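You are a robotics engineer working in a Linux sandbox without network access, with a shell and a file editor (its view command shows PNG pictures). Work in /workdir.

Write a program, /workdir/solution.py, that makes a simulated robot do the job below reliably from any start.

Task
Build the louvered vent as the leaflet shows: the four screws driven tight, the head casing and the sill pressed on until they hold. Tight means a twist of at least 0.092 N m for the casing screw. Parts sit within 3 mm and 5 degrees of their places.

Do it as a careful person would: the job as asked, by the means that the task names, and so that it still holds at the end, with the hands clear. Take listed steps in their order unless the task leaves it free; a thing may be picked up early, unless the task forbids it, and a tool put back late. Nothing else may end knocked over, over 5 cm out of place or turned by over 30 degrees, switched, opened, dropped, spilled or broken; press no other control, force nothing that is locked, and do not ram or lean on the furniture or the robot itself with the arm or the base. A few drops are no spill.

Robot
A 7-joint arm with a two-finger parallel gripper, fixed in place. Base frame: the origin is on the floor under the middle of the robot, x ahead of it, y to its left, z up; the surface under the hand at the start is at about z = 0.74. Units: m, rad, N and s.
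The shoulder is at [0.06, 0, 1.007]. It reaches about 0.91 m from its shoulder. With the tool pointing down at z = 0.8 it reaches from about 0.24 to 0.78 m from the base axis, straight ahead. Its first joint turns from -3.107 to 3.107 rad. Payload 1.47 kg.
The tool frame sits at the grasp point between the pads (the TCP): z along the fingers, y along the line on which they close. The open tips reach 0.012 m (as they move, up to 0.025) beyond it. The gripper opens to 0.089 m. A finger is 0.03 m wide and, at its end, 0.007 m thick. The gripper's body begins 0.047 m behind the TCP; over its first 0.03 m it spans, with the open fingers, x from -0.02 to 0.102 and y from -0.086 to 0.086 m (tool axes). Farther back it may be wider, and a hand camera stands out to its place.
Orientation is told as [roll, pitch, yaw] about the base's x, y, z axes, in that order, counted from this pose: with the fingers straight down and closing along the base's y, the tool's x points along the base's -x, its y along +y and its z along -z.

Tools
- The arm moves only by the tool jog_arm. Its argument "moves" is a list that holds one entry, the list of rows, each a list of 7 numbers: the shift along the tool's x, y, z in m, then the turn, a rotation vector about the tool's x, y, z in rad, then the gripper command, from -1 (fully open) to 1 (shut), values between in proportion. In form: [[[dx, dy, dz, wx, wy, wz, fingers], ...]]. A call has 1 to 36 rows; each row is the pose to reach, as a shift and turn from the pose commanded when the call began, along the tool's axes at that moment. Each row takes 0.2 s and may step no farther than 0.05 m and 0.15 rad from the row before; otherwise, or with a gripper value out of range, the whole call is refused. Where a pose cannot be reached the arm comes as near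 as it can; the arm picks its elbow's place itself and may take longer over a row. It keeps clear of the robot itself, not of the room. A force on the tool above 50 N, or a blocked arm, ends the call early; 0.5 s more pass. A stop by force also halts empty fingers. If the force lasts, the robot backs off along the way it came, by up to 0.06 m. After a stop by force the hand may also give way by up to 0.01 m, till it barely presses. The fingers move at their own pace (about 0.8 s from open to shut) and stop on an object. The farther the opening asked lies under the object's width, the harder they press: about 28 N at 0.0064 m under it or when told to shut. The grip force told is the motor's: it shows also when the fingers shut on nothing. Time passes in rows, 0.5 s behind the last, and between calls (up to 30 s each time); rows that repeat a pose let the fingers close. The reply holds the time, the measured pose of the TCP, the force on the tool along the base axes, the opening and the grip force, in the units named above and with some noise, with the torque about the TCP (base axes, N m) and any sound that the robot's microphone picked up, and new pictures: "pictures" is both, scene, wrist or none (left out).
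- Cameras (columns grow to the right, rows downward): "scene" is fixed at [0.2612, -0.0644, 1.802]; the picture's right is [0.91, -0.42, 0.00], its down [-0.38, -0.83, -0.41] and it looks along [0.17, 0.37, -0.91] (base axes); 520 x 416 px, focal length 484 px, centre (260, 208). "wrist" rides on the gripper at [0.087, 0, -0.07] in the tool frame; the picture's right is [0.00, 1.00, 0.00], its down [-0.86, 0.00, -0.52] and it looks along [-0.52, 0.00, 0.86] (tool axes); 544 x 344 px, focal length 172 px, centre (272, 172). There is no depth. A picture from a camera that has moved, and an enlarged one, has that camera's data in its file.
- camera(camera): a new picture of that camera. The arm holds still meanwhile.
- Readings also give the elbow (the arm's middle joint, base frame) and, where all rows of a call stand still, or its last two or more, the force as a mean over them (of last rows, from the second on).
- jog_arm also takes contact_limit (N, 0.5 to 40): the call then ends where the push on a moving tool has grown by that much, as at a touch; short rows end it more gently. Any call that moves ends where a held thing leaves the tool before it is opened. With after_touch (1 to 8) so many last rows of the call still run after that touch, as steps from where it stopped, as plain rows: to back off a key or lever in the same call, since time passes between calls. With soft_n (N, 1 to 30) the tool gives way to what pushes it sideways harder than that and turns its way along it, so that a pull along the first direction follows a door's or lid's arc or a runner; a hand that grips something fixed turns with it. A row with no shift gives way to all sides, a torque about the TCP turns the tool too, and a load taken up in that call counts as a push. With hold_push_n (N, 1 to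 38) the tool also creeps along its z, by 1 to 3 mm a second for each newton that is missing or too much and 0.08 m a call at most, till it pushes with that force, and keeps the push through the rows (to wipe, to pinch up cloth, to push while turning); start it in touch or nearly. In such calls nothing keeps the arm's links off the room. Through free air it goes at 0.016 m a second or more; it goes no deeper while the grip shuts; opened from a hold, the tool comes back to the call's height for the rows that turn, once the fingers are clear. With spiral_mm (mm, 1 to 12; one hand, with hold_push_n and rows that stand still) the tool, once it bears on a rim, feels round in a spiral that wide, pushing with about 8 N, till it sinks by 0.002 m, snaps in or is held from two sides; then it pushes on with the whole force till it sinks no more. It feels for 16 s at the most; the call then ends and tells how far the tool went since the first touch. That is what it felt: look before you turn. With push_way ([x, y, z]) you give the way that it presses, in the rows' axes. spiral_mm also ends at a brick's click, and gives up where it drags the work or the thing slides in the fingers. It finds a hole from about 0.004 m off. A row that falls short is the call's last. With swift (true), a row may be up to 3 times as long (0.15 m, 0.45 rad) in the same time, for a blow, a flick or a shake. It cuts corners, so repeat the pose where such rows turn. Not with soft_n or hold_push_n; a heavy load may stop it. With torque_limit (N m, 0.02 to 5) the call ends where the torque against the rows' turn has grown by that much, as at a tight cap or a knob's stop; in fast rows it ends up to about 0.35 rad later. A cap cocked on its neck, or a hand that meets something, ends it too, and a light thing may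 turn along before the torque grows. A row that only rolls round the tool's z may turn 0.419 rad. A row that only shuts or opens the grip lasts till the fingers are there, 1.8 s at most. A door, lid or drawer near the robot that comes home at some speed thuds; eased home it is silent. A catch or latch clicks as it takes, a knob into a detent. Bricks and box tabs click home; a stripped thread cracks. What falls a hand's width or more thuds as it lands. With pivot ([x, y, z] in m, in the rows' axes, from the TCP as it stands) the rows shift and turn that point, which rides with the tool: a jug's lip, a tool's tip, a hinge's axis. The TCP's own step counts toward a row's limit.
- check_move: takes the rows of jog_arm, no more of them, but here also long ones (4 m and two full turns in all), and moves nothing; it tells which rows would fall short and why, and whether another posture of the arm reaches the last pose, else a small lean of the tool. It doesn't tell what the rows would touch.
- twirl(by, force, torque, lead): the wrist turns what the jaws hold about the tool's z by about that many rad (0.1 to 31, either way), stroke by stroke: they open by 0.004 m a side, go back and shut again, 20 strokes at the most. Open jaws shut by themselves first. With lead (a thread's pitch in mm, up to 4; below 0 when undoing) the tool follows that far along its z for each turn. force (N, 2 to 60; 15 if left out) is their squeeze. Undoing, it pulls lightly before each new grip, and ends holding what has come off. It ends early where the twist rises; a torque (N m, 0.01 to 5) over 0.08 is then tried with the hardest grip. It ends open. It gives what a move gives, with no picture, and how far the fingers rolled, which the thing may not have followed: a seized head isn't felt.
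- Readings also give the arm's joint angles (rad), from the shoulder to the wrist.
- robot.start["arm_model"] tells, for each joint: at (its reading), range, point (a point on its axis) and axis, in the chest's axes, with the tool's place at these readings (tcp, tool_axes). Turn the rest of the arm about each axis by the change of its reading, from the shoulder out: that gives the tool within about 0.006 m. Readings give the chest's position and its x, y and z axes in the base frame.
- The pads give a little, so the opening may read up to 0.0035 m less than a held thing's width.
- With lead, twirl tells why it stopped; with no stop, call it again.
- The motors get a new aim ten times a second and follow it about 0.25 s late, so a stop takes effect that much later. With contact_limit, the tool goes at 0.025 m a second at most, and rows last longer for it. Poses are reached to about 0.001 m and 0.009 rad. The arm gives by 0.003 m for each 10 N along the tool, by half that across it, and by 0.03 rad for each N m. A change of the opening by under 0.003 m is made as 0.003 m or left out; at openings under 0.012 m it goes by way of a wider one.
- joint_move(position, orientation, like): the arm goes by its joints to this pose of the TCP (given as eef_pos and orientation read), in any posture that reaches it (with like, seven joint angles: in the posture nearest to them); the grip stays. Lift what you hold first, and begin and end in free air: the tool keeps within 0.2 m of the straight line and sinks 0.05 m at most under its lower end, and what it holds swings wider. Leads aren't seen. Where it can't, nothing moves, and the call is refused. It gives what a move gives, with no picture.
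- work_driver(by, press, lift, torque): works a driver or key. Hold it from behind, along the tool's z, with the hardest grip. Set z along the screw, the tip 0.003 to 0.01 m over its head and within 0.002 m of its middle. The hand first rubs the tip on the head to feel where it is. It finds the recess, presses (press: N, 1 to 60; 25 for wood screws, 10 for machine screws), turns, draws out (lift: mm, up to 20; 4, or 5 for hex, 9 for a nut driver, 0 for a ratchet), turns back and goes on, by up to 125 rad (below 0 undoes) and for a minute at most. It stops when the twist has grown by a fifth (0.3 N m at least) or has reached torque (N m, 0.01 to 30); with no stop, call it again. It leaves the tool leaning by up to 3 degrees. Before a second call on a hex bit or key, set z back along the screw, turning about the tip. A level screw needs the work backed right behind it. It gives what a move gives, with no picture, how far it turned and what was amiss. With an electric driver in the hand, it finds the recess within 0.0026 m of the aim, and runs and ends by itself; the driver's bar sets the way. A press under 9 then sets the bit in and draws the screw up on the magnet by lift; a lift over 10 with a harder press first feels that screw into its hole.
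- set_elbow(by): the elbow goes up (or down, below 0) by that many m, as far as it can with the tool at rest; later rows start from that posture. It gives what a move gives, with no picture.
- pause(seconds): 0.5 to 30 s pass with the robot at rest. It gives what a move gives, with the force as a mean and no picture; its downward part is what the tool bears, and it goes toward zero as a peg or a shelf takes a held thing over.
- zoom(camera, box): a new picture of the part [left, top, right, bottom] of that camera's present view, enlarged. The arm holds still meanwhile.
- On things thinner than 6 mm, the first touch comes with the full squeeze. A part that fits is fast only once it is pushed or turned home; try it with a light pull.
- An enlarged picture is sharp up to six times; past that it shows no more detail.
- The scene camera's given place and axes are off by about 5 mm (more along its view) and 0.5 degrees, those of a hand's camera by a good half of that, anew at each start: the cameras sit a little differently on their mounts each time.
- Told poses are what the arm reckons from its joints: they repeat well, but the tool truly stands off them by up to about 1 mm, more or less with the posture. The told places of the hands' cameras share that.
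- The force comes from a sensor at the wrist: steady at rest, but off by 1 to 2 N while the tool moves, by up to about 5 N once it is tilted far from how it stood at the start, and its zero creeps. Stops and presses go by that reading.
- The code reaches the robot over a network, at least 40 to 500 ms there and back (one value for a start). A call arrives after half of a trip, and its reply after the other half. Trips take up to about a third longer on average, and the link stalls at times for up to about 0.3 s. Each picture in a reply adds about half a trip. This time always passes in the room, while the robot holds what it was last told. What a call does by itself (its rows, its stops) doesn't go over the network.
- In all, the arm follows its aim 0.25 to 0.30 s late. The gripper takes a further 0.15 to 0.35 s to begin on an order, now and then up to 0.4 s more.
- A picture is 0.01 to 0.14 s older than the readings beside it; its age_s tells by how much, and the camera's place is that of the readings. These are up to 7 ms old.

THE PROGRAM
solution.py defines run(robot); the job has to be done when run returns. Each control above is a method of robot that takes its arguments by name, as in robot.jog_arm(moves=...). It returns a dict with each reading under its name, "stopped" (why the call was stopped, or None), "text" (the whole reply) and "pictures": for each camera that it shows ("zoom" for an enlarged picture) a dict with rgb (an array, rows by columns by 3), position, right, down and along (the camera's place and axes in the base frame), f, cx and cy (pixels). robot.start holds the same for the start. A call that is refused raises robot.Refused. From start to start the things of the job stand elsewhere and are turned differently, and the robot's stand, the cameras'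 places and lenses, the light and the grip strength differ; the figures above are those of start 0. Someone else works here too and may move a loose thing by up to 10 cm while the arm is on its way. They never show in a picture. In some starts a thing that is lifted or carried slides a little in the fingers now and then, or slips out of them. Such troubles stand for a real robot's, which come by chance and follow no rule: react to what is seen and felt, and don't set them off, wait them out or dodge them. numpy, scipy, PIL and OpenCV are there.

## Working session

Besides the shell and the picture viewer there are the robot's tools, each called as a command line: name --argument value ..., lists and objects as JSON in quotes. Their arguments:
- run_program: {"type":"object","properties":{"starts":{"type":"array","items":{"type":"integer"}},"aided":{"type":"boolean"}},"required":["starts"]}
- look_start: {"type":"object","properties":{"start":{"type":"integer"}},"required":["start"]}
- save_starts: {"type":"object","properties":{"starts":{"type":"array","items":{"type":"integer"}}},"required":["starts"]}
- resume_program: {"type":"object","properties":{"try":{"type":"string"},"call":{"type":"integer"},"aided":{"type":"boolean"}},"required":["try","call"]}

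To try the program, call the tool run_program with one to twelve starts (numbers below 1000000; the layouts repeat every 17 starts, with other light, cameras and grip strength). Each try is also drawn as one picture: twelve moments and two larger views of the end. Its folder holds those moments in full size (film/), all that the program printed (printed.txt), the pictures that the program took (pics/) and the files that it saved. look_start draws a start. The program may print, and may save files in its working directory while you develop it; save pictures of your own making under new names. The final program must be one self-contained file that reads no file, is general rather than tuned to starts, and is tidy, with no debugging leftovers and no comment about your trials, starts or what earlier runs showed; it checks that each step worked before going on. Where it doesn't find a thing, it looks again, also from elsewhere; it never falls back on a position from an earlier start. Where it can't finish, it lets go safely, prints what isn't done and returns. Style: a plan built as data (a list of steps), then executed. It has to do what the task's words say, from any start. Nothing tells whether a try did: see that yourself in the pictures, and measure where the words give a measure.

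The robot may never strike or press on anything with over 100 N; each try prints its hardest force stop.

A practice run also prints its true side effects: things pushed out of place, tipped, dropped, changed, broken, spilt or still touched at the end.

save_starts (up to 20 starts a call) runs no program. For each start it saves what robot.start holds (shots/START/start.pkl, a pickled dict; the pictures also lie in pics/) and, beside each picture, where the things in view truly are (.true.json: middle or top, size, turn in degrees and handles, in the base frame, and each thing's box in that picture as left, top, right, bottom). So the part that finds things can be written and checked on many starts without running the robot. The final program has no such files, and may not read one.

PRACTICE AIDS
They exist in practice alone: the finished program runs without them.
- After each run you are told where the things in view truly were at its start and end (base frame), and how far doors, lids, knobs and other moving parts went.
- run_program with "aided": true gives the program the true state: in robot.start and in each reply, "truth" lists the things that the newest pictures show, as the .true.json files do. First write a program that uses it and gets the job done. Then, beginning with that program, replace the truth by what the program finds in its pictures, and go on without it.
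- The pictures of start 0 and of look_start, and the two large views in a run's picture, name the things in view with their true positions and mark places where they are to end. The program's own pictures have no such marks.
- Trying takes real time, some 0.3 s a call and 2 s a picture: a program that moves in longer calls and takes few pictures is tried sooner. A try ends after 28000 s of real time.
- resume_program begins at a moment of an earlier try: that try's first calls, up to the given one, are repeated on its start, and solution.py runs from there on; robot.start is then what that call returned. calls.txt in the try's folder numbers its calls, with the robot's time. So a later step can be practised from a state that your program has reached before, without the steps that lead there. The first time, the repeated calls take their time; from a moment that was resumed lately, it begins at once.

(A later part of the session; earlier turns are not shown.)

run_program --starts '[221,222,223,224,225,226,227,228,229,230,231,232]'

```text
start 221: the program ran to its end; ended at 992 s after 575 calls; force stops 0; side effects: none; picture: runs/131_start221/film.png
truly, at the start (base frame, m): louver slat middle [0.126, 0.55, 0.774], turned 45.0 degrees; louver slat middle [0.146, 0.57, 0.774], turned 45.0 degrees; louver slat middle [0.165, 0.59, 0.774], turned 45.0 degrees; louver slat middle [0.185, 0.61, 0.774], turned 45.0 degrees; louver slat middle [0.205, 0.629, 0.774], turned 45.0 degrees; louver slat middle [0.225, 0.649, 0.774], turned 45.0 degrees; louver slat middle [0.245, 0.669, 0.774], turned 45.0 degrees; louver slat middle [0.264, 0.689, 0.774], turned 45.0 degrees; louver slat middle [0.284, 0.709, 0.774], turned 45.0 degrees; side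 casing middle [0.297, 0.304, 0.746], turned -45.0 degrees; side casing middle [0.331, 0.399, 0.746], turned 135.0 degrees; head casing middle [0.563, 0.205, 0.755], turned -46.0 degrees; dark sill middle [0.608, 0.111, 0.753], turned 138.0 degrees; vent frame middle [0.463, 0.463, 0.769], turned -45.0 degrees
truly, at the end (base frame, m): louver slat middle [0.384, 0.542, 0.767], turned -45.0 degrees; louver slat middle [0.543, 0.385, 0.767], turned -45.0 degrees; louver slat middle [0.523, 0.404, 0.767], turned -45.0 degrees; louver slat middle [0.503, 0.423, 0.767], turned -45.0 degrees; louver slat middle [0.484, 0.444, 0.767], turned -45.0 degrees; louver slat middle [0.464, 0.464, 0.767], turned -45.0 degrees; louver slat middle [0.444, 0.483, 0.767], turned -45.0 degrees; louver slat middle [0.424, 0.503, 0.767], turned -45.0 degrees; louver slat middle [0.404, 0.523, 0.767], turned -45.0 degrees; side casing middle [0.412, 0.411, 0.796], turned -45.0 degrees; side casing middle [0.516, 0.516, 0.796], turned -45.0 degrees; head casing middle [0.581, 0.346, 0.805], turned -45.0 degrees; dark sill middle [0.354, 0.573, 0.804], turned 135.0 degrees; vent frame middle [0.464, 0.463, 0.769], turned -45.0 degrees; electric cross screwdriver middle [0.751, 0.335, 0.899], turned -26.0 degrees; vent leaflet middle [0.569, 0.7, 0.873], turned -46.0 degrees
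truly, parts that move: way bar (green end pushed in: it drives in; red: o slides from -5 (shut) to 5 (open) mm: 5 at the start, 5 to 5 on the way, 5 at the end; electric cross screwdriver shaft turns from 0 (shut) to 360 (open) degrees: -1862.9 at the start, -7450 to -1862.9 on the way, -7450 at the end
[575] The vent is built.

start 222: the program ran to its end; ended at 1158 s after 649 calls; force stops 0; side effects: none; picture: runs/131_start222/film.png
truly, at the start (base frame, m): louver slat middle [0.055, 0.55, 0.774], turned 45.0 degrees; louver slat middle [0.075, 0.57, 0.774], turned 45.0 degrees; louver slat middle [0.095, 0.59, 0.774], turned 45.0 degrees; louver slat middle [0.115, 0.61, 0.774], turned 45.0 degrees; louver slat middle [0.134, 0.629, 0.774], turned 45.0 degrees; louver slat middle [0.154, 0.649, 0.774], turned 45.0 degrees; louver slat middle [0.174, 0.669, 0.774], turned 45.0 degrees; louver slat middle [0.194, 0.689, 0.774], turned 45.0 degrees; louver slat middle [0.214, 0.708, 0.774], turned 45.0 degrees; side casing middle [0.229, 0.303, 0.746], turned -43.0 degrees; side casing middle [0.344, 0.324, 0.746], turned 136.0 degrees; head casing middle [0.478, 0.186, 0.755], turned -44.0 degrees; dark sill middle [0.77, 0.156, 0.753], turned -14.0 degrees; casing screw middle [0.351, 0.155, 0.743], turned -99.0 degrees; electric cross screwdriver middle [0.613, 0.307, 0.899], turned -24.0 degrees; way bar (green end pushed in: it drives in; red: o middle [0.611, 0.303, 0.848], slid to 0.005 (shut -0.005, open 0.005)
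truly, at the end (base frame, m): louver slat middle [0.313, 0.543, 0.767], turned -45.0 degrees; louver slat middle [0.472, 0.385, 0.767], turned -45.0 degrees; louver slat middle [0.452, 0.404, 0.767], turned -45.0 degrees; louver slat middle [0.432, 0.424, 0.767], turned -45.0 degrees; louver slat middle [0.412, 0.444, 0.767], turned -45.0 degrees; louver slat middle [0.393, 0.464, 0.767], turned -45.0 degrees; louver slat middle [0.373, 0.484, 0.767], turned -45.0 degrees; louver slat middle [0.353, 0.503, 0.767], turned -45.0 degrees; louver slat middle [0.334, 0.523, 0.767], turned -45.0 degrees; side casing middle [0.445, 0.516, 0.796], turned 135.0 degrees; side casing middle [0.341, 0.411, 0.796], turned -45.0 degrees; head casing middle [0.51, 0.347, 0.805], turned -45.0 degrees; dark sill middle [0.282, 0.574, 0.804], turned -45.0 degrees; vent frame middle [0.393, 0.464, 0.769], turned -45.0 degrees; electric cross screwdriver middle [0.614, 0.304, 0.899], turned -24.0 degrees; way bar (green end pushed in: it drives in; red: o middle [0.612, 0.301, 0.848], slid to 0.005 (shut -0.005, open 0.005)
truly, parts that move: way bar (green end pushed in: it drives in; red: o slides from -5 (shut) to 5 (open) mm: 5 at the start, 5 to 5 on the way, 5 at the end; electric cross screwdriver shaft turns from 0 (shut) to 360 (open) degrees: -0.5 at the start, -7448.7 to -0.5 on the way, -7448.7 at the end
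[649] The vent is built.

start 223: the program ran to its end; ended at 1158 s after 635 calls; force stops 0; side effects: none; picture: runs/131_start223/film.png
truly, at the start (base frame, m): louver slat middle [0.197, 0.479, 0.774], turned 45.0 degrees; louver slat middle [0.216, 0.499, 0.774], turned 45.0 degrees; louver slat middle [0.236, 0.519, 0.774], turned 45.0 degrees; louver slat middle [0.256, 0.539, 0.774], turned 45.0 degrees; louver slat middle [0.276, 0.559, 0.774], turned 45.0 degrees; louver slat middle [0.296, 0.578, 0.774], turned 45.0 degrees; louver slat middle [0.315, 0.598, 0.774], turned 45.0 degrees; louver slat middle [0.335, 0.618, 0.774], turned 45.0 degrees; louver slat middle [0.355, 0.638, 0.774], turned 45.0 degrees; side casing middle [0.376, 0.235, 0.746], turned -45.0 degrees; side casing middle [0.365, 0.328, 0.746], turned -50.0 degrees; head casing middle [0.704, 0.172, 0.755], turned -45.0 degrees; dark sill middle [0.744, 0.078, 0.753], turned -50.0 degrees; vent frame middle [0.534, 0.392, 0.769], turned -45.0 degrees
truly, at the end (base frame, m): louver slat middle [0.455, 0.472, 0.767], turned -45.0 degrees; louver slat middle [0.613, 0.313, 0.767], turned -45.0 degrees; louver slat middle [0.594, 0.333, 0.767], turned -45.0 degrees; louver slat middle [0.574, 0.353, 0.767], turned -45.0 degrees; louver slat middle [0.554, 0.372, 0.767], turned -45.0 degrees; louver slat middle [0.534, 0.392, 0.767], turned -45.0 degrees; louver slat middle [0.514, 0.412, 0.767], turned -45.0 degrees; louver slat middle [0.495, 0.432, 0.767], turned -45.0 degrees; louver slat middle [0.475, 0.452, 0.767], turned -45.0 degrees; side casing middle [0.587, 0.444, 0.796], turned 135.0 degrees; side casing middle [0.482, 0.34, 0.796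], turned 135.0 degrees; head casing middle [0.651, 0.275, 0.805], turned -45.0 degrees; dark sill middle [0.424, 0.503, 0.804], turned -45.0 degrees; vent frame middle [0.535, 0.392, 0.769], turned -45.0 degrees; vent leaflet middle [0.633, 0.612, 0.873], turned -43.0 degrees; electric cross screwdriver middle [0.852, 0.283, 0.899], turned -19.0 degrees
truly, parts that move: way bar (green end pushed in: it drives in; red: o slides from -5 (shut) to 5 (open) mm: 5 at the start, 5 to 5 on the way, 5 at the end; electric cross screwdriver shaft turns from 0 (shut) to 360 (open) degrees: -0 at the start, -5681.1 to -0 on the way, -5681.1 at the end
[635] The vent is built.

start 224: the program ran to its end; ended at 1115 s after 594 calls; force stops 0; side effects: none; picture: runs/131_start224/film.png
truly, at the start (base frame, m): louver slat middle [0.197, 0.409, 0.774], turned 45.0 degrees; louver slat middle [0.216, 0.428, 0.774], turned 45.0 degrees; louver slat middle [0.236, 0.448, 0.774], turned 45.0 degrees; louver slat middle [0.256, 0.468, 0.774], turned 45.0 degrees; louver slat middle [0.276, 0.488, 0.774], turned 45.0 degrees; louver slat middle [0.296, 0.508, 0.774], turned 45.0 degrees; louver slat middle [0.315, 0.527, 0.774], turned 45.0 degrees; louver slat middle [0.335, 0.547, 0.774], turned 45.0 degrees; louver slat middle [0.355, 0.567, 0.774], turned 45.0 degrees; side casing middle [0.298, 0.242, 0.746], turned -41.0 degrees; side casing middle [0.408, 0.248, 0.746], turned -44.0 degrees; head casing middle [0.598, 0.069, 0.755], turned -34.0 degrees; dark sill middle [0.7, 0.01, 0.753], turned -43.0 degrees
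truly, at the end (base frame, m): louver slat middle [0.455, 0.401, 0.767], turned -45.0 degrees; louver slat middle [0.613, 0.243, 0.767], turned -45.0 degrees; louver slat middle [0.593, 0.263, 0.767], turned -45.0 degrees; louver slat middle [0.573, 0.282, 0.767], turned -45.0 degrees; louver slat middle [0.554, 0.303, 0.767], turned -45.0 degrees; louver slat middle [0.534, 0.322, 0.767], turned -45.0 degrees; louver slat middle [0.515, 0.342, 0.767], turned -45.0 degrees; louver slat middle [0.495, 0.362, 0.767], turned -45.0 degrees; louver slat middle [0.475, 0.382, 0.767], turned -45.0 degrees; side casing middle [0.587, 0.375, 0.796], turned 135.0 degrees; side casing middle [0.482, 0.27, 0.796], turned 135.0 degrees; head casing middle [0.651, 0.205, 0.805], turned -45.0 degrees; dark sill middle [0.424, 0.432, 0.804], turned -45.0 degrees; vent frame middle [0.534, 0.322, 0.769], turned -45.0 degrees; vent leaflet middle [0.654, 0.519, 0.873], turned -50.0 degrees; electric cross screwdriver middle [0.796, 0.174, 0.899], turned -49.0 degrees
truly, parts that move: way bar (green end pushed in: it drives in; red: o slides from -5 (shut) to 5 (open) mm: 5 at the start, 5 to 5 on the way, 5 at the end; electric cross screwdriver shaft turns from 0 (shut) to 360 (open) degrees: -14.2 at the start, -7584.3 to -14.2 on the way, -7584.2 at the end
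[594] The vent is built.

start 225: the program ran to its end; ended at 1323 s after 647 calls; force stops 0; side effects: none; picture: runs/131_start225/film.png
truly, at the start (base frame, m): louver slat middle [0.126, 0.409, 0.774], turned 45.0 degrees; louver slat middle [0.146, 0.428, 0.774], turned 45.0 degrees; louver slat middle [0.166, 0.448, 0.774], turned 45.0 degrees; louver slat middle [0.185, 0.468, 0.774], turned 45.0 degrees; louver slat middle [0.205, 0.488, 0.774], turned 45.0 degrees; louver slat middle [0.225, 0.508, 0.774], turned 45.0 degrees; louver slat middle [0.245, 0.527, 0.774], turned 45.0 degrees; louver slat middle [0.265, 0.547, 0.774], turned 45.0 degrees; louver slat middle [0.284, 0.567, 0.774], turned 45.0 degrees; side casing middle [0.31, 0.173, 0.746], turned -39.0 degrees; side casing middle [0.379, 0.218, 0.746], turned -45.0 degrees; head casing middle [0.54, 0.049, 0.755], turned 116.0 degrees; dark sill middle [0.633, -0.005, 0.753], turned -37.0 degrees; electric cross screwdriver middle [0.676, 0.179, 0.899], turned -44.0 degrees; cross screwdriver middle [0.737, 0.122, 0.841], turned -44.0 degrees
truly, at the end (base frame, m): louver slat middle [0.385, 0.401, 0.767], turned -45.0 degrees; louver slat middle [0.543, 0.243, 0.767], turned -45.0 degrees; louver slat middle [0.523, 0.262, 0.767], turned -45.0 degrees; louver slat middle [0.504, 0.283, 0.767], turned -45.0 degrees; louver slat middle [0.484, 0.303, 0.767], turned -45.0 degrees; louver slat middle [0.464, 0.322, 0.767], turned -45.0 degrees; louver slat middle [0.444, 0.342, 0.767], turned -45.0 degrees; louver slat middle [0.424, 0.362, 0.767], turned -45.0 degrees; louver slat middle [0.404, 0.381, 0.767], turned -45.0 degrees; side casing middle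 [0.412, 0.269, 0.796], turned 135.0 degrees; side casing middle [0.516, 0.374, 0.796], turned 135.0 degrees; head casing middle [0.581, 0.205, 0.805], turned -45.0 degrees; dark sill middle [0.354, 0.432, 0.804], turned -45.0 degrees; vent frame middle [0.464, 0.322, 0.769], turned -45.0 degrees; electric cross screwdriver middle [0.673, 0.181, 0.899], turned -44.0 degrees; way bar (green end pushed in: it drives in; red: o middle [0.671, 0.176, 0.848], slid to 0.005 (shut -0.005, open 0.005)
truly, parts that move: way bar (green end pushed in: it drives in; red: o slides from -5 (shut) to 5 (open) mm: 5 at the start, 5 to 5 on the way, 5 at the end; electric cross screwdriver shaft turns from 0 (shut) to 360 (open) degrees: -0 at the start, -7539.1 to -0 on the way, -7539.1 at the end
[647] The vent is built.

start 226: the program ran to its end; ended at 947 s after 573 calls; force stops 0; side effects: none; picture: runs/131_start226/film.png
truly, at the start (base frame, m): louver slat middle [0.161, 0.444, 0.774], turned 45.0 degrees; louver slat middle [0.181, 0.464, 0.774], turned 45.0 degrees; louver slat middle [0.201, 0.484, 0.774], turned 45.0 degrees; louver slat middle [0.221, 0.503, 0.774], turned 45.0 degrees; louver slat middle [0.241, 0.523, 0.774], turned 45.0 degrees; louver slat middle [0.26, 0.543, 0.774], turned 45.0 degrees; louver slat middle [0.28, 0.563, 0.774], turned 45.0 degrees; louver slat middle [0.3, 0.583, 0.774], turned 45.0 degrees; louver slat middle [0.32, 0.602, 0.774], turned 45.0 degrees; side casing middle [0.328, 0.215, 0.746], turned -47.0 degrees; side casing middle [0.345, 0.295, 0.746], turned -48.0 degrees; head casing middle [0.591, 0.105, 0.755], turned -45.0 degrees; dark sill middle [0.695, 0.054, 0.753], turned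 -45.0 degrees
truly, at the end (base frame, m): louver slat middle [0.42, 0.437, 0.767], turned -45.0 degrees; louver slat middle [0.578, 0.278, 0.767], turned -45.0 degrees; louver slat middle [0.558, 0.298, 0.767], turned -45.0 degrees; louver slat middle [0.538, 0.318, 0.767], turned -45.0 degrees; louver slat middle [0.519, 0.338, 0.767], turned -45.0 degrees; louver slat middle [0.499, 0.358, 0.767], turned -45.0 degrees; louver slat middle [0.479, 0.378, 0.767], turned -45.0 degrees; louver slat middle [0.459, 0.397, 0.767], turned -45.0 degrees; louver slat middle [0.439, 0.417, 0.767], turned -45.0 degrees; side casing middle [0.447, 0.305, 0.796], turned -45.0 degrees; side casing middle [0.551, 0.41, 0.796], turned -45.0 degrees; head casing middle [0.616, 0.241, 0.805], turned -45.0 degrees; dark sill middle [0.389, 0.468, 0.804], turned -45.0 degrees; vent frame middle [0.499, 0.358, 0.769], turned -45.0 degrees; vent leaflet middle [0.619, 0.549, 0.873], turned -41.0 degrees; electric cross screwdriver middle [0.785, 0.244, 0.899], turned -46.0 degrees
truly, parts that move: way bar (green end pushed in: it drives in; red: o slides from -5 (shut) to 5 (open) mm: 5 at the start, 5 to 5 on the way, 5 at the end; electric cross screwdriver shaft turns from 0 (shut) to 360 (open) degrees: -16.4 at the start, -7424.5 to -16.4 on the way, -7424.5 at the end
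[573] The vent is built.

start 227: the program ran to its end; ended at 1078 s after 600 calls; force stops 0; side effects: none; picture: runs/131_start227/film.png
truly, at the start (base frame, m): louver slat middle [0.091, 0.515, 0.774], turned 45.0 degrees; louver slat middle [0.11, 0.535, 0.774], turned 45.0 degrees; louver slat middle [0.13, 0.554, 0.774], turned 45.0 degrees; louver slat middle [0.15, 0.574, 0.774], turned 45.0 degrees; louver slat middle [0.17, 0.594, 0.774], turned 45.0 degrees; louver slat middle [0.19, 0.614, 0.774], turned 45.0 degrees; louver slat middle [0.209, 0.634, 0.774], turned 45.0 degrees; louver slat middle [0.229, 0.653, 0.774], turned 45.0 degrees; louver slat middle [0.249, 0.673, 0.774], turned 45.0 degrees; side casing middle [0.197, 0.334, 0.746], turned -47.0 degrees; side casing middle [0.365, 0.277, 0.746], turned -50.0 degrees; head casing middle [0.54, 0.151, 0.755], turned -43.0 degrees; dark sill middle [0.56, 0.09, 0.753], turned -46.0 degrees; electric cross screwdriver middle [0.707, 0.3, 0.899], turned -24.0 degrees; way bar (green end pushed in: it drives in; red: o middle [0.705, 0.295, 0.848], slid to 0.005 (shut -0.005, open 0.005); vent frame middle [0.428, 0.428, 0.769], turned -45.0 degrees
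truly, at the end (base frame, m): louver slat middle [0.349, 0.508, 0.767], turned -45.0 degrees; louver slat middle [0.507, 0.349, 0.767], turned -45.0 degrees; louver slat middle [0.487, 0.369, 0.767], turned -45.0 degrees; louver slat middle [0.468, 0.389, 0.767], turned -45.0 degrees; louver slat middle [0.448, 0.408, 0.767], turned -45.0 degrees; louver slat middle [0.429, 0.429, 0.767], turned -45.0 degrees; louver slat middle [0.408, 0.448, 0.767], turned -45.0 degrees; louver slat middle [0.388, 0.468, 0.767], turned -45.0 degrees; louver slat middle [0.369, 0.488, 0.767], turned -45.0 degrees; side casing middle [0.376, 0.376, 0.796], turned 135.0 degrees; side casing middle [0.481, 0.481, 0.796], turned -45.0 degrees; head casing middle [0.545, 0.311, 0.805], turned -45.0 degrees; dark sill middle [0.318, 0.538, 0.804], turned -45.0 degrees; vent frame middle [0.428, 0.428, 0.769], turned -45.0 degrees; electric cross screwdriver middle [0.707, 0.299, 0.899], turned -24.0 degrees; vent leaflet middle [0.575, 0.615, 0.873], turned -35.0 degrees
truly, parts that move: way bar (green end pushed in: it drives in; red: o slides from -5 (shut) to 5 (open) mm: 5 at the start, 5 to 5 on the way, 5 at the end; electric cross screwdriver shaft turns from 0 (shut) to 360 (open) degrees: 0.1 at the start, -7607.9 to 0.1 on the way, -7606.6 at the end
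[600] The vent is built.

start 228: the program ran to its end; ended at 1191 s after 645 calls; force stops 0; side effects: none; picture: runs/131_start228/film.png
truly, at the start (base frame, m): louver slat middle [0.126, 0.409, 0.774], turned 45.0 degrees; louver slat middle [0.146, 0.428, 0.774], turned 45.0 degrees; louver slat middle [0.166, 0.448, 0.774], turned 45.0 degrees; louver slat middle [0.185, 0.468, 0.774], turned 45.0 degrees; louver slat middle [0.205, 0.488, 0.774], turned 45.0 degrees; louver slat middle [0.225, 0.508, 0.774], turned 45.0 degrees; louver slat middle [0.245, 0.527, 0.774], turned 45.0 degrees; louver slat middle [0.265, 0.547, 0.774], turned 45.0 degrees; louver slat middle [0.284, 0.567, 0.774], turned 45.0 degrees; side casing middle [0.306, 0.164, 0.746], turned -45.0 degrees; side casing middle [0.34, 0.254, 0.746], turned -48.0 degrees; head casing middle [0.555, 0.053, 0.755], turned -45.0 degrees; dark sill middle [0.654, 0.06, 0.753], turned -47.0 degrees; casing screw middle [0.483, 0.128, 0.743], turned -41.0 degrees; casing screw middle [0.474, 0.055, 0.743], turned -121.0 degrees; casing screw middle [0.518, -0.042, 0.743], turned 180.0 degrees
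truly, at the end (base frame, m): louver slat middle [0.384, 0.401, 0.767], turned 135.0 degrees; louver slat middle [0.544, 0.243, 0.767], turned -45.0 degrees; louver slat middle [0.524, 0.263, 0.767], turned -45.0 degrees; louver slat middle [0.504, 0.282, 0.767], turned -45.0 degrees; louver slat middle [0.484, 0.302, 0.767], turned -45.0 degrees; louver slat middle [0.464, 0.322, 0.767], turned -45.0 degrees; louver slat middle [0.444, 0.342, 0.767], turned -45.0 degrees; louver slat middle [0.424, 0.361, 0.767], turned -45.0 degrees; louver slat middle [0.404, 0.381, 0.767], turned -45.0 degrees; side casing middle [0.412, 0.269, 0.796], turned -45.0 degrees; side casing middle [0.517, 0.374, 0.796], turned 135.0 degrees; head casing middle [0.581, 0.205, 0.805], turned -45.0 degrees; dark sill middle [0.354, 0.432, 0.804], turned -45.0 degrees; vent frame middle [0.464, 0.322, 0.769], turned -45.0 degrees; electric cross screwdriver middle [0.774, 0.225, 0.899], turned -35.0 degrees; way bar (green end pushed in: it drives in; red: o middle [0.771, 0.222, 0.848], slid to 0.005 (shut -0.005, open 0.005)
truly, parts that move: way bar (green end pushed in: it drives in; red: o slides from -5 (shut) to 5 (open) mm: 5 at the start, 5 to 5 on the way, 5 at the end; electric cross screwdriver shaft turns from 0 (shut) to 360 (open) degrees: -15.9 at the start, -7551.1 to -15.9 on the way, -7551.1 at the end
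[18] find the drivers: the electric driver was not found
[645] The vent is built.

start 229: the program ran to its end; ended at 1506 s after 714 calls; force stops 0; side effects: none; picture: runs/131_start229/film.png
truly, at the start (base frame, m): louver slat middle [0.428, 0.45, 0.774], turned 0.0 degrees; louver slat middle [0.456, 0.45, 0.774], turned 0.0 degrees; louver slat middle [0.484, 0.45, 0.774], turned 0.0 degrees; louver slat middle [0.512, 0.45, 0.774], turned 0.0 degrees; louver slat middle [0.54, 0.45, 0.774], turned 0.0 degrees; louver slat middle [0.568, 0.45, 0.774], turned 0.0 degrees; louver slat middle [0.596, 0.45, 0.774], turned 0.0 degrees; louver slat middle [0.624, 0.45, 0.774], turned 0.0 degrees; louver slat middle [0.652, 0.45, 0.774], turned 0.0 degrees; side casing middle [0.366, 0.27, 0.746], turned 92.0 degrees; side casing middle [0.45, 0.17, 0.746], turned -99.0 degrees; head casing middle [0.515, -0.089, 0.755], turned -100.0 degrees; dark sill middle [0.381, -0.256, 0.753], turned 11.0 degrees; casing screw middle [0.461, -0.223, 0.743], turned 162.0 degrees; casing screw middle [0.411, -0.003, 0.743], turned 147.0 degrees; casing screw middle [0.656, -0.347, 0.743], turned 16.0 degrees
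truly, at the end (base frame, m): louver slat middle [0.606, 0.262, 0.767], turned -90.0 degrees; louver slat middle [0.605, 0.038, 0.767], turned -90.0 degrees; louver slat middle [0.606, 0.066, 0.767], turned -90.0 degrees; louver slat middle [0.605, 0.094, 0.767], turned -90.0 degrees; louver slat middle [0.606, 0.122, 0.767], turned -90.0 degrees; louver slat middle [0.606, 0.15, 0.767], turned -90.0 degrees; louver slat middle [0.605, 0.178, 0.767], turned -90.0 degrees; louver slat middle [0.606, 0.206, 0.767], turned -90.0 degrees; louver slat middle [0.605, 0.234, 0.767], turned -90.0 degrees; side casing middle [0.532, 0.15, 0.796], turned -90.0 degrees; side casing middle [0.679, 0.15, 0.796], turned -90.0 degrees; head casing middle [0.606, -0.015, 0.805], turned -90.0 degrees; dark sill middle [0.605, 0.306, 0.804], turned 90.0 degrees; vent frame middle [0.606, 0.15, 0.769], turned -90.0 degrees; electric cross screwdriver middle [0.76, -0.166, 0.899], turned -117.0 degrees; vent leaflet middle [0.885, 0.19, 0.873], turned -83.0 degrees
truly, parts that move: way bar (green end pushed in: it drives in; red: o slides from -5 (shut) to 5 (open) mm: 5 at the start, 5 to 5 on the way, 5 at the end; electric cross screwdriver shaft turns from 0 (shut) to 360 (open) degrees: -3789 at the start, -7525.2 to -3789 on the way, -7525.2 at the end
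[292] near side casing: the side casing does not go onto its pegs
[323] near side casing: the side casing does not go onto its pegs
[357] near side casing: the side casing does not go onto its pegs
[714] The vent is built.

start 230: the program ran to its end; ended at 1131 s after 614 calls; force stops 0; side effects: none; picture: runs/131_start230/film.png
truly, at the start (base frame, m): louver slat middle [0.378, 0.15, 0.774], turned 0.0 degrees; louver slat middle [0.406, 0.15, 0.774], turned 0.0 degrees; louver slat middle [0.434, 0.15, 0.774], turned 0.0 degrees; louver slat middle [0.462, 0.15, 0.774], turned 0.0 degrees; louver slat middle [0.49, 0.15, 0.774], turned 0.0 degrees; louver slat middle [0.518, 0.15, 0.774], turned 0.0 degrees; louver slat middle [0.546, 0.15, 0.774], turned 0.0 degrees; louver slat middle [0.574, 0.15, 0.774], turned 0.0 degrees; louver slat middle [0.602, 0.15, 0.774], turned 0.0 degrees; side casing middle [0.346, -0.115, 0.746], turned -91.0 degrees; side casing middle [0.409, -0.129, 0.746], turned -87.0 degrees; head casing middle [0.43, -0.404, 0.755], turned -90.0 degrees; dark sill middle [0.402, -0.501, 0.753], turned 92.0 degrees; casing screw middle [0.348, -0.312, 0.743], turned -171.0 degrees; electric cross screwdriver middle [0.618, -0.418, 0.899], turned -88.0 degrees; cross screwdriver middle [0.622, -0.501, 0.841], turned -88.0 degrees
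truly, at the end (base frame, m): louver slat middle [0.555, -0.038, 0.767], turned 90.0 degrees; louver slat middle [0.556, -0.262, 0.767], turned 90.0 degrees; louver slat middle [0.555, -0.234, 0.767], turned -90.0 degrees; louver slat middle [0.556, -0.206, 0.767], turned -90.0 degrees; louver slat middle [0.556, -0.178, 0.767], turned -90.0 degrees; louver slat middle [0.555, -0.15, 0.767], turned -90.0 degrees; louver slat middle [0.555, -0.122, 0.767], turned -90.0 degrees; louver slat middle [0.556, -0.094, 0.767], turned -90.0 degrees; louver slat middle [0.555, -0.066, 0.767], turned -90.0 degrees; side casing middle [0.482, -0.15, 0.796], turned -90.0 degrees; side casing middle [0.63, -0.15, 0.796], turned -90.0 degrees; head casing middle [0.556, -0.315, 0.805], turned -90.0 degrees; dark sill middle [0.555, 0.006, 0.804], turned 90.0 degrees; vent frame middle [0.555, -0.15, 0.769], turned -90.0 degrees; electric cross screwdriver middle [0.617, -0.419, 0.899], turned -88.0 degrees; vent leaflet middle [0.76, -0.1, 0.873], turned -92.0 degrees
truly, parts that move: way bar (green end pushed in: it drives in; red: o slides from -5 (shut) to 5 (open) mm: 5 at the start, 5 to 5 on the way, 5 at the end; electric cross screwdriver shaft turns from 0 (shut) to 360 (open) degrees: 0 at the start, -7559.4 to 0 on the way, -7559.4 at the end
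[614] The vent is built.

start 231: the program ran to its end; ended at 1119 s after 626 calls; force stops 0; side effects: none; picture: runs/131_start231/film.png
truly, at the start (base frame, m): louver slat middle [0.126, 0.479, 0.774], turned 45.0 degrees; louver slat middle [0.146, 0.499, 0.774], turned 45.0 degrees; louver slat middle [0.166, 0.519, 0.774], turned 45.0 degrees; louver slat middle [0.185, 0.539, 0.774], turned 45.0 degrees; louver slat middle [0.205, 0.559, 0.774], turned 45.0 degrees; louver slat middle [0.225, 0.578, 0.774], turned 45.0 degrees; louver slat middle [0.245, 0.598, 0.774], turned 45.0 degrees; louver slat middle [0.265, 0.618, 0.774], turned 45.0 degrees; louver slat middle [0.284, 0.638, 0.774], turned 45.0 degrees; side casing middle [0.333, 0.217, 0.746], turned -48.0 degrees; side casing middle [0.36, 0.293, 0.746], turned -39.0 degrees; head casing middle [0.551, 0.13, 0.755], turned -66.0 degrees; dark sill middle [0.629, 0.05, 0.753], turned -49.0 degrees; electric cross screwdriver middle [0.758, 0.249, 0.899], turned -65.0 degrees; vent frame middle [0.463, 0.392, 0.769], turned -45.0 degrees; cross screwdriver middle [0.794, 0.174, 0.841], turned -65.0 degrees
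truly, at the end (base frame, m): louver slat middle [0.385, 0.473, 0.767], turned -45.0 degrees; louver slat middle [0.543, 0.314, 0.767], turned -45.0 degrees; louver slat middle [0.523, 0.334, 0.767], turned -45.0 degrees; louver slat middle [0.504, 0.354, 0.767], turned -45.0 degrees; louver slat middle [0.483, 0.373, 0.767], turned -45.0 degrees; louver slat middle [0.464, 0.393, 0.767], turned -45.0 degrees; louver slat middle [0.444, 0.413, 0.767], turned -45.0 degrees; louver slat middle [0.424, 0.432, 0.767], turned -45.0 degrees; louver slat middle [0.404, 0.452, 0.767], turned -45.0 degrees; side casing middle [0.411, 0.34, 0.796], turned -45.0 degrees; side casing middle [0.516, 0.446, 0.796], turned 135.0 degrees; head casing middle [0.58, 0.276, 0.805], turned -45.0 degrees; dark sill middle [0.353, 0.503, 0.804], turned 135.0 degrees; vent frame middle [0.464, 0.393, 0.769], turned -45.0 degrees; electric cross screwdriver middle [0.758, 0.247, 0.899], turned -56.0 degrees; way bar (green end pushed in: it drives in; red: o middle [0.754, 0.245, 0.848], slid to 0.005 (shut -0.005, open 0.005)
truly, parts that move: way bar (green end pushed in: it drives in; red: o slides from -5 (shut) to 5 (open) mm: 5 at the start, 5 to 5 on the way, 5 at the end; electric cross screwdriver shaft turns from 0 (shut) to 360 (open) degrees: -0.5 at the start, -7487 to -0.5 on the way, -7486.8 at the end
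[298] stand screw 1: the screw is no longer seen where it was
[626] The vent is built.

start 232: the program ran to its end; ended at 998 s after 571 calls; force stops 0; side effects: none; picture: runs/131_start232/film.png
truly, at the start (base frame, m): louver slat middle [0.161, 0.373, 0.774], turned 45.0 degrees; louver slat middle [0.181, 0.393, 0.774], turned 45.0 degrees; louver slat middle [0.201, 0.413, 0.774], turned 45.0 degrees; louver slat middle [0.221, 0.433, 0.774], turned 45.0 degrees; louver slat middle [0.241, 0.452, 0.774], turned 45.0 degrees; louver slat middle [0.26, 0.472, 0.774], turned 45.0 degrees; louver slat middle [0.28, 0.492, 0.774], turned 45.0 degrees; louver slat middle [0.3, 0.512, 0.774], turned 45.0 degrees; louver slat middle [0.32, 0.532, 0.774], turned 45.0 degrees; side casing middle [0.321, 0.152, 0.746], turned -50.0 degrees; side casing middle [0.369, 0.213, 0.746], turned -45.0 degrees; head casing middle [0.598, 0.023, 0.755], turned -43.0 degrees; dark sill middle [0.669, -0.022, 0.753], turned -31.0 degrees; casing screw middle [0.809, -0.027, 0.743], turned 123.0 degrees; casing screw middle [0.719, -0.115, 0.743], turned -155.0 degrees; vent frame middle [0.499, 0.286, 0.769], turned -45.0 degrees
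truly, at the end (base frame, m): louver slat middle [0.42, 0.366, 0.767], turned 135.0 degrees; louver slat middle [0.578, 0.207, 0.767], turned 135.0 degrees; louver slat middle [0.558, 0.227, 0.767], turned -45.0 degrees; louver slat middle [0.538, 0.247, 0.767], turned -45.0 degrees; louver slat middle [0.518, 0.267, 0.767], turned -45.0 degrees; louver slat middle [0.499, 0.287, 0.767], turned -45.0 degrees; louver slat middle [0.479, 0.307, 0.767], turned -45.0 degrees; louver slat middle [0.459, 0.326, 0.767], turned -45.0 degrees; louver slat middle [0.439, 0.346, 0.767], turned -45.0 degrees; side casing middle [0.447, 0.234, 0.796], turned 135.0 degrees; side casing middle [0.551, 0.339, 0.796], turned 135.0 degrees; head casing middle [0.616, 0.17, 0.805], turned -45.0 degrees; dark sill middle [0.389, 0.397, 0.804], turned -45.0 degrees; casing screw middle [0.521, 0.16, 0.793], turned -4.0 degrees; vent frame middle [0.499, 0.287, 0.769], turned -45.0 degrees; vent leaflet middle [0.69, 0.464, 0.873], turned -49.0 degrees
truly, parts that move: way bar (green end pushed in: it drives in; red: o slides from -5 (shut) to 5 (open) mm: 5 at the start, 5 to 5 on the way, 5 at the end
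[571] The vent is built.
```

```bash
cd /workdir/runs; for d in 131_*; do echo $d $(grep -c SIGHT $d/log.txt); done; grep -h SIGHT 131_*/log.txt | cut -c1-110 | head -130
```

```text
131_start221 9
131_start222 20
131_start223 9
131_start224 9
131_start225 10
131_start226 9
131_start227 9
131_start228 9
131_start229 10
131_start230 9
131_start231 9
131_start232 9
[60]    SIGHT [ 1.4 -0.   0.6] [0.  0.8 0. ] 0.79 367.2
[77]    SIGHT [ 1.2 -0.  -0.9] [ 0.  -0.6  0. ] 0.79 423.1
[99]    SIGHT [ 0.8 -0.   0.9] [0. 0. 0.] 0.79 422.8
[116]    SIGHT [ 1.5 -0.  -0. ] [0.  0.1 0. ] 0.83 420.7
[133]    SIGHT [ 0.9 -0.   0.4] [ 0.  -0.5  0. ] 0.81 424.7
[153]    SIGHT [ 1.4 -0.   1.1] [0.  0.9 0. ] 0.76 361.9
[170]    SIGHT [ 1.7 -0.   1.5] [0.  1.2 0. ] 0.78 363.8
[187]    SIGHT [ 0.5 -0.  -0.2] [ 0.  -0.2  0. ] 0.77 384.9
[204]    SIGHT [ 1.1 -0.   0.4] [0.  0.3 0. ] 0.79 366.5
[60]    SIGHT [-1.1  0.  -0.8] [ 0.  -0.1  0. ] 0.75 358.0
[77]    SIGHT [-2.1  0.   0.5] [0.  0.2 0. ] 0.77 362.1
[81]    SIGHT [ 0.3 -0.  -0.4] [ 0.  -0.1  0. ] 0.75 356.4
[103]    SIGHT [-2.3  0.  -0.5] [ 0.  -0.1  0. ] 0.77 360.6
[107]    SIGHT [ 0.8 -0.   0.4] [0.  0.3 0. ] 0.77 356.5
[111]    SIGHT [-0.4  0.  -0.4] [ 0.  -0.1  0. ] 0.79 357.9
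[128]    SIGHT [-1.7  0.  -0.4] [ 0.  -0.1  0. ] 0.81 361.9
[132]    SIGHT [-0.1  0.   0.1] [0. 0. 0.] 0.78 358.6
[136]    SIGHT [-0.1  0.   0.1] [0.  0.2 0. ] 0.80 358.2
[153]    SIGHT [-2.   0.  -1.1] [ 0.  -0.3  0. ] 0.78 361.5
[171]    SIGHT [-0.1  0.   1.4] [0.  1.4 0. ] 0.78 361.4
[175]    SIGHT [-0.3  0.   1.3] [0.  0.1 0. ] 0.78 361.5
[179]    SIGHT [-1.1  0.  -2.5] [ 0.  -1.5  0. ] 0.76 357.4
[198]    SIGHT [-2.9  0.  -2.3] [ 0.  -1.8  0. ] 0.72 422.4
[202]    SIGHT [ 0.4 -0.   0.4] [0.  0.1 0. ] 0.71 417.6
[206]    SIGHT [ 0.1 -0.   0.4] [0.  0.7 0. ] 0.70 417.8
[224]    SIGHT [-0.3  0.  -1.2] [ 0.  -0.3  0. ] 0.77 377.9
[228]    SIGHT [-0.2  0.  -0.3] [ 0.  -0.1  0. ] 0.77 379.4
[232]    SIGHT [-0.2  0.   0.1] [ 0.  -0.1  0. ] 0.77 379.4
[249]    SIGHT [-0.2  0.  -1.4] [ 0.  -0.1  0. ] 0.77 414.8
[60]    SIGHT [-0.2  0.  -0.2] [0.  0.1 0. ] 0.80 349.5
[77]    SIGHT [-0.5  0.   0.3] [0.  0.1 0. ] 0.80 347.9
[99]    SIGHT [ 0.3 -0.   1.6] [0. 1. 0.] 0.81 350.3
[117]    SIGHT [  0.5  -0.  -12.4] [0.  0.9 0. ] 0.79 349.1
[135]    SIGHT [ 0.3 -0.   0.2] [0.  0.3 0. ] 0.79 346.4
[152]    SIGHT [ 0.2 -0.  -2.2] [0.  0.3 0. ] 0.82 349.1
[172]    SIGHT [ 0.7 -0.   0.9] [0. 1. 0.] 0.81 346.8
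[189]    SIGHT [ 0.3 -0.   0. ] [0.  0.5 0. ] 0.78 368.2
[206]    SIGHT [-0.1  0.  -4.8] [0.  0.1 0. ] 0.77 352.1
[60]    SIGHT [-0.1  0.  -1.1] [ 0.  -0.4  0. ] 0.83 419.7
[77]    SIGHT [-0.3  0.  -0.9] [ 0.  -0.5  0. ] 0.83 419.7
[99]    SIGHT [ 0.3 -0.  -0.8] [ 0.  -0.5  0. ] 0.80 416.0
[116]    SIGHT [ 0.2 -0.  -0.7] [0.  0.2 0. ] 0.81 417.3
[133]    SIGHT [-0.5  0.  -0.7] [ 0.  -0.3  0. ] 0.83 419.2
[150]    SIGHT [-0.9  0.  -0.5] [ 0.  -0.9  0. ] 0.83 421.0
[168]    SIGHT [ 0.2 -0.  -1. ] [ 0.  -0.3  0. ] 0.81 418.9
[186]    SIGHT [ 0.4 -0.  -5.2] [ 0.  -0.6  0. ] 0.80 377.3
[204]    SIGHT [ 0.3 -0.  -0.5] [ 0.  -0.3  0. ] 0.77 415.8
[64]    SIGHT [-0.1  0.  -7.2] [ 0.  -0.3  0. ] 0.85 402.2
[81]    SIGHT [-0.2  0.  -0.7] [ 0. -0.  0.] 0.81 403.2
[103]    SIGHT [-0.2  0.  -0.4] [ 0.  -0.1  0. ] 0.81 403.5
[120]    SIGHT [-0.2  0.  -1. ] [ 0.  -0.2  0. ] 0.82 403.5
[138]    SIGHT [-1.2  0.  -1.1] [ 0. -0.  0.] 0.79 348.7
[142]    SIGHT [ 1.5 -0.   1.8] [0.  1.1 0. ] 0.80 348.8
[160]    SIGHT [ 0.9 -0.   0.2] [0.  0.7 0. ] 0.78 350.1
[178]    SIGHT [ 0.2 -0.  -4.5] [0.  0.7 0. ] 0.80 348.2
[195]    SIGHT [ 0.5 -0.  -1.1] [ 0.  -0.2  0. ] 0.77 366.6
[212]    SIGHT [ 0.7 -0.  -7. ] [0. 0. 0.] 0.77 350.4
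[65]    SIGHT [ 0.2 -0.  -1.1] [0.  0.6 0. ] 0.83 341.8
[82]    SIGHT [-0.8  0.  -6.8] [ 0.  -0.4  0. ] 0.81 346.0
[104]    SIGHT [ 0.4 -0.   0.3] [0.  0.9 0. ] 0.82 342.8
[122]    SIGHT [-0.6  0.  -0.5] [ 0.  -0.1  0. ] 0.82 345.6
[139]    SIGHT [ 0.4 -0.   0.8] [0.  0.9 0. ] 0.83 346.1
[156]    SIGHT [ 0.7 -0.   0.3] [0.  0.8 0. ] 0.83 345.3
[173]    SIGHT [ 0.8 -0.  -0.1] [0.  0.5 0. ] 0.84 347.4
[190]    SIGHT [ 1.7 -0.  -0.4] [0.  0.7 0. ] 0.81 363.5
[207]    SIGHT [ 1.6 -0.   0.5] [0.  0.6 0. ] 0.78 345.7
[61]    SIGHT [ 1.1 -0.  -1. ] [0.  0.1 0. ] 0.84 411.0
[78]    SIGHT [ 0.8 -0.  -1.4] [0.  0.2 0. ] 0.82 407.6
[100]    SIGHT [ 0.8 -0.  -0.7] [0.  0.1 0. ] 0.86 411.9
[117]    SIGHT [ 1.6 -0.   0.4] [0.  0.1 0. ] 0.82 410.8
[134]    SIGHT [ 0.9 -0.  -0.5] [0.  0.1 0. ] 0.84 407.1
[154]    SIGHT [ 1. -0. -0.] [0. 0. 0.] 0.83 407.8
[171]    SIGHT [ 2.3 -0.  -0.9] [ 0. -0.  0.] 0.85 406.9
[189]    SIGHT [ 0.8 -0.  -0.4] [ 0.  -0.2  0. ] 0.79 373.1
[207]    SIGHT [ 1.2 -0.  -1.9] [ 0.  -0.2  0. ] 0.84 406.6
[74]    SIGHT [-0.1  0.   0.2] [0.  0.4 0. ] 0.79 355.2
[91]    SIGHT [ 0.5 -0.   0.7] [0.  0.6 0. ] 0.80 355.6
[113]    SIGHT [-0.4  0.  -0.3] [ 0.  -0.9  0. ] 0.77 354.9
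[131]    SIGHT [-0.3  0.   0.2] [ 0.  -0.4  0. ] 0.78 355.3
[148]    SIGHT [ 0.3 -0.  -2.6] [0.  0.3 0. ] 0.78 354.1
[165]    SIGHT [ 0.7 -0.   0.1] [0.  0.7 0. ] 0.77 355.4
[182]    SIGHT [-0.2  0.  -0.2] [ 0.  -0.1  0. ] 0.77 352.2
[199]    SIGHT [-0.1  0.  -1.4] [ 0.  -0.4  0. ] 0.75 369.6
[218]    SIGHT [-0.   0.   0.7] [0.  0.5 0. ] 0.82 354.4
[58]    SIGHT [-0.  0.  1.] [0.  0.3 0. ] 0.77 354.2
[75]    SIGHT [-0.9  0.  -0.5] [ 0.  -0.6  0. ] 0.73 355.7
[99]    SIGHT [-1.   0.   0.3] [ 0. -0.  0.] 0.75 353.0
[116]    SIGHT [-1.1  0.   0.6] [ 0.  -0.2  0. ] 0.75 354.9
[133]    SIGHT [-1.4  0.  -0.3] [ 0.  -0.2  0. ] 0.76 354.9
[137]    SIGHT [ 0.5 -0.   0.2] [ 0.  -0.1  0. ] 0.75 352.1
[156]    SIGHT [ 0.5 -0.   0.9] [0.  0.8 0. ] 0.75 357.0
[173]    SIGHT [-0.2  0.  -0.1] [ 0.  -0.2  0. ] 0.74 355.2
[190]    SIGHT [ 0.  -0.  -2.6] [ 0. -0.  0.] 0.76 368.9
[210]    SIGHT [-0.1  0.  -1.9] [ 0.  -0.4  0. ] 0.78 410.7
[59]    SIGHT [-0.3  0.   0.1] [0.  0.4 0. ] 0.75 339.8
[77]    SIGHT [ 0.1 -0.   1. ] [0. 1. 0.] 0.78 339.0
[99]    SIGHT [ 0.3 -0.   0.3] [0.  0.4 0. ] 0.78 340.3
[119]    SIGHT [ 0.7 -0.   0.7] [0.  0.7 0. ] 0.80 339.6
[136]    SIGHT [ 0.9 -0.   0.2] [0.  0.6 0. ] 0.80 340.5
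[154]    SIGHT [ 0.6 -0.   1.1] [0.  0.9 0. ] 0.77 342.5
[172]    SIGHT [ 0.6 -0.   0.9] [0.  0.9 0. ] 0.80 339.4
[191]    SIGHT [-0.   0.  -0.2] [ 0.  -0.1  0. ] 0.77 356.5
[209]    SIGHT [ 0.4 -0.   0.9] [0.  0.3 0. ] 0.76 343.0
[59]    SIGHT [-0.3  0.  -0.2] [0. 0. 0.] 0.84 351.6
[76]    SIGHT [-0.4  0.  -0.9] [ 0.  -0.4  0. ] 0.77 351.3
[98]    SIGHT [-0.5  0.  -1.5] [ 0.  -0.5  0. ] 0.82 355.5
[115]    SIGHT [-0.6  0.  -1.2] [ 0.  -0.4  0. ] 0.80 353.8
[132]    SIGHT [ 0.  -0.  -1.1] [ 0.  -0.3  0. ] 0.79 352.4
[149]    SIGHT [ 0.5 -0.  -0.5] [0.  0.3 0. ] 0.80 351.3
[169]    SIGHT [ 0.2 -0.  -1.2] [ 0.  -0.6  0. ] 0.78 351.8
[186]    SIGHT [ 0.1 -0.  -0.8] [ 0.  -0.2  0. ] 0.78 371.2
[203]    SIGHT [ 0.  -0.  -1.3] [ 0.  -0.3  0. ] 0.81 410.7
[62]    SIGHT [-0.4  0.  -0.3] [ 0.  -0.4  0. ] 0.79 357.1
[79]    SIGHT [-0.4  0.   1. ] [0.  0.5 0. ] 0.80 356.5
[101]    SIGHT [-0.3  0.   1.1] [0.  0.6 0. ] 0.81 355.8
[119]    SIGHT [-1.3  0.   0.5] [ 0.  -0.1  0. ] 0.82 355.7
[136]    SIGHT [-0.4  0.   0.5] [0.  0.6 0. ] 0.83 355.2
[153]    SIGHT [-0.4  0.   0.8] [0.  0.4 0. ] 0.82 352.9
[170]    SIGHT [-0.7  0.   0.6] [0.  0.5 0. ] 0.82 354.7
[188]    SIGHT [-0.8  0.  -1. ] [0.  0.3 0. ] 0.80 374.1
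[208]    SIGHT [-0.2  0.  -0.5] [ 0. -0.  0.] 0.79 357.0
```

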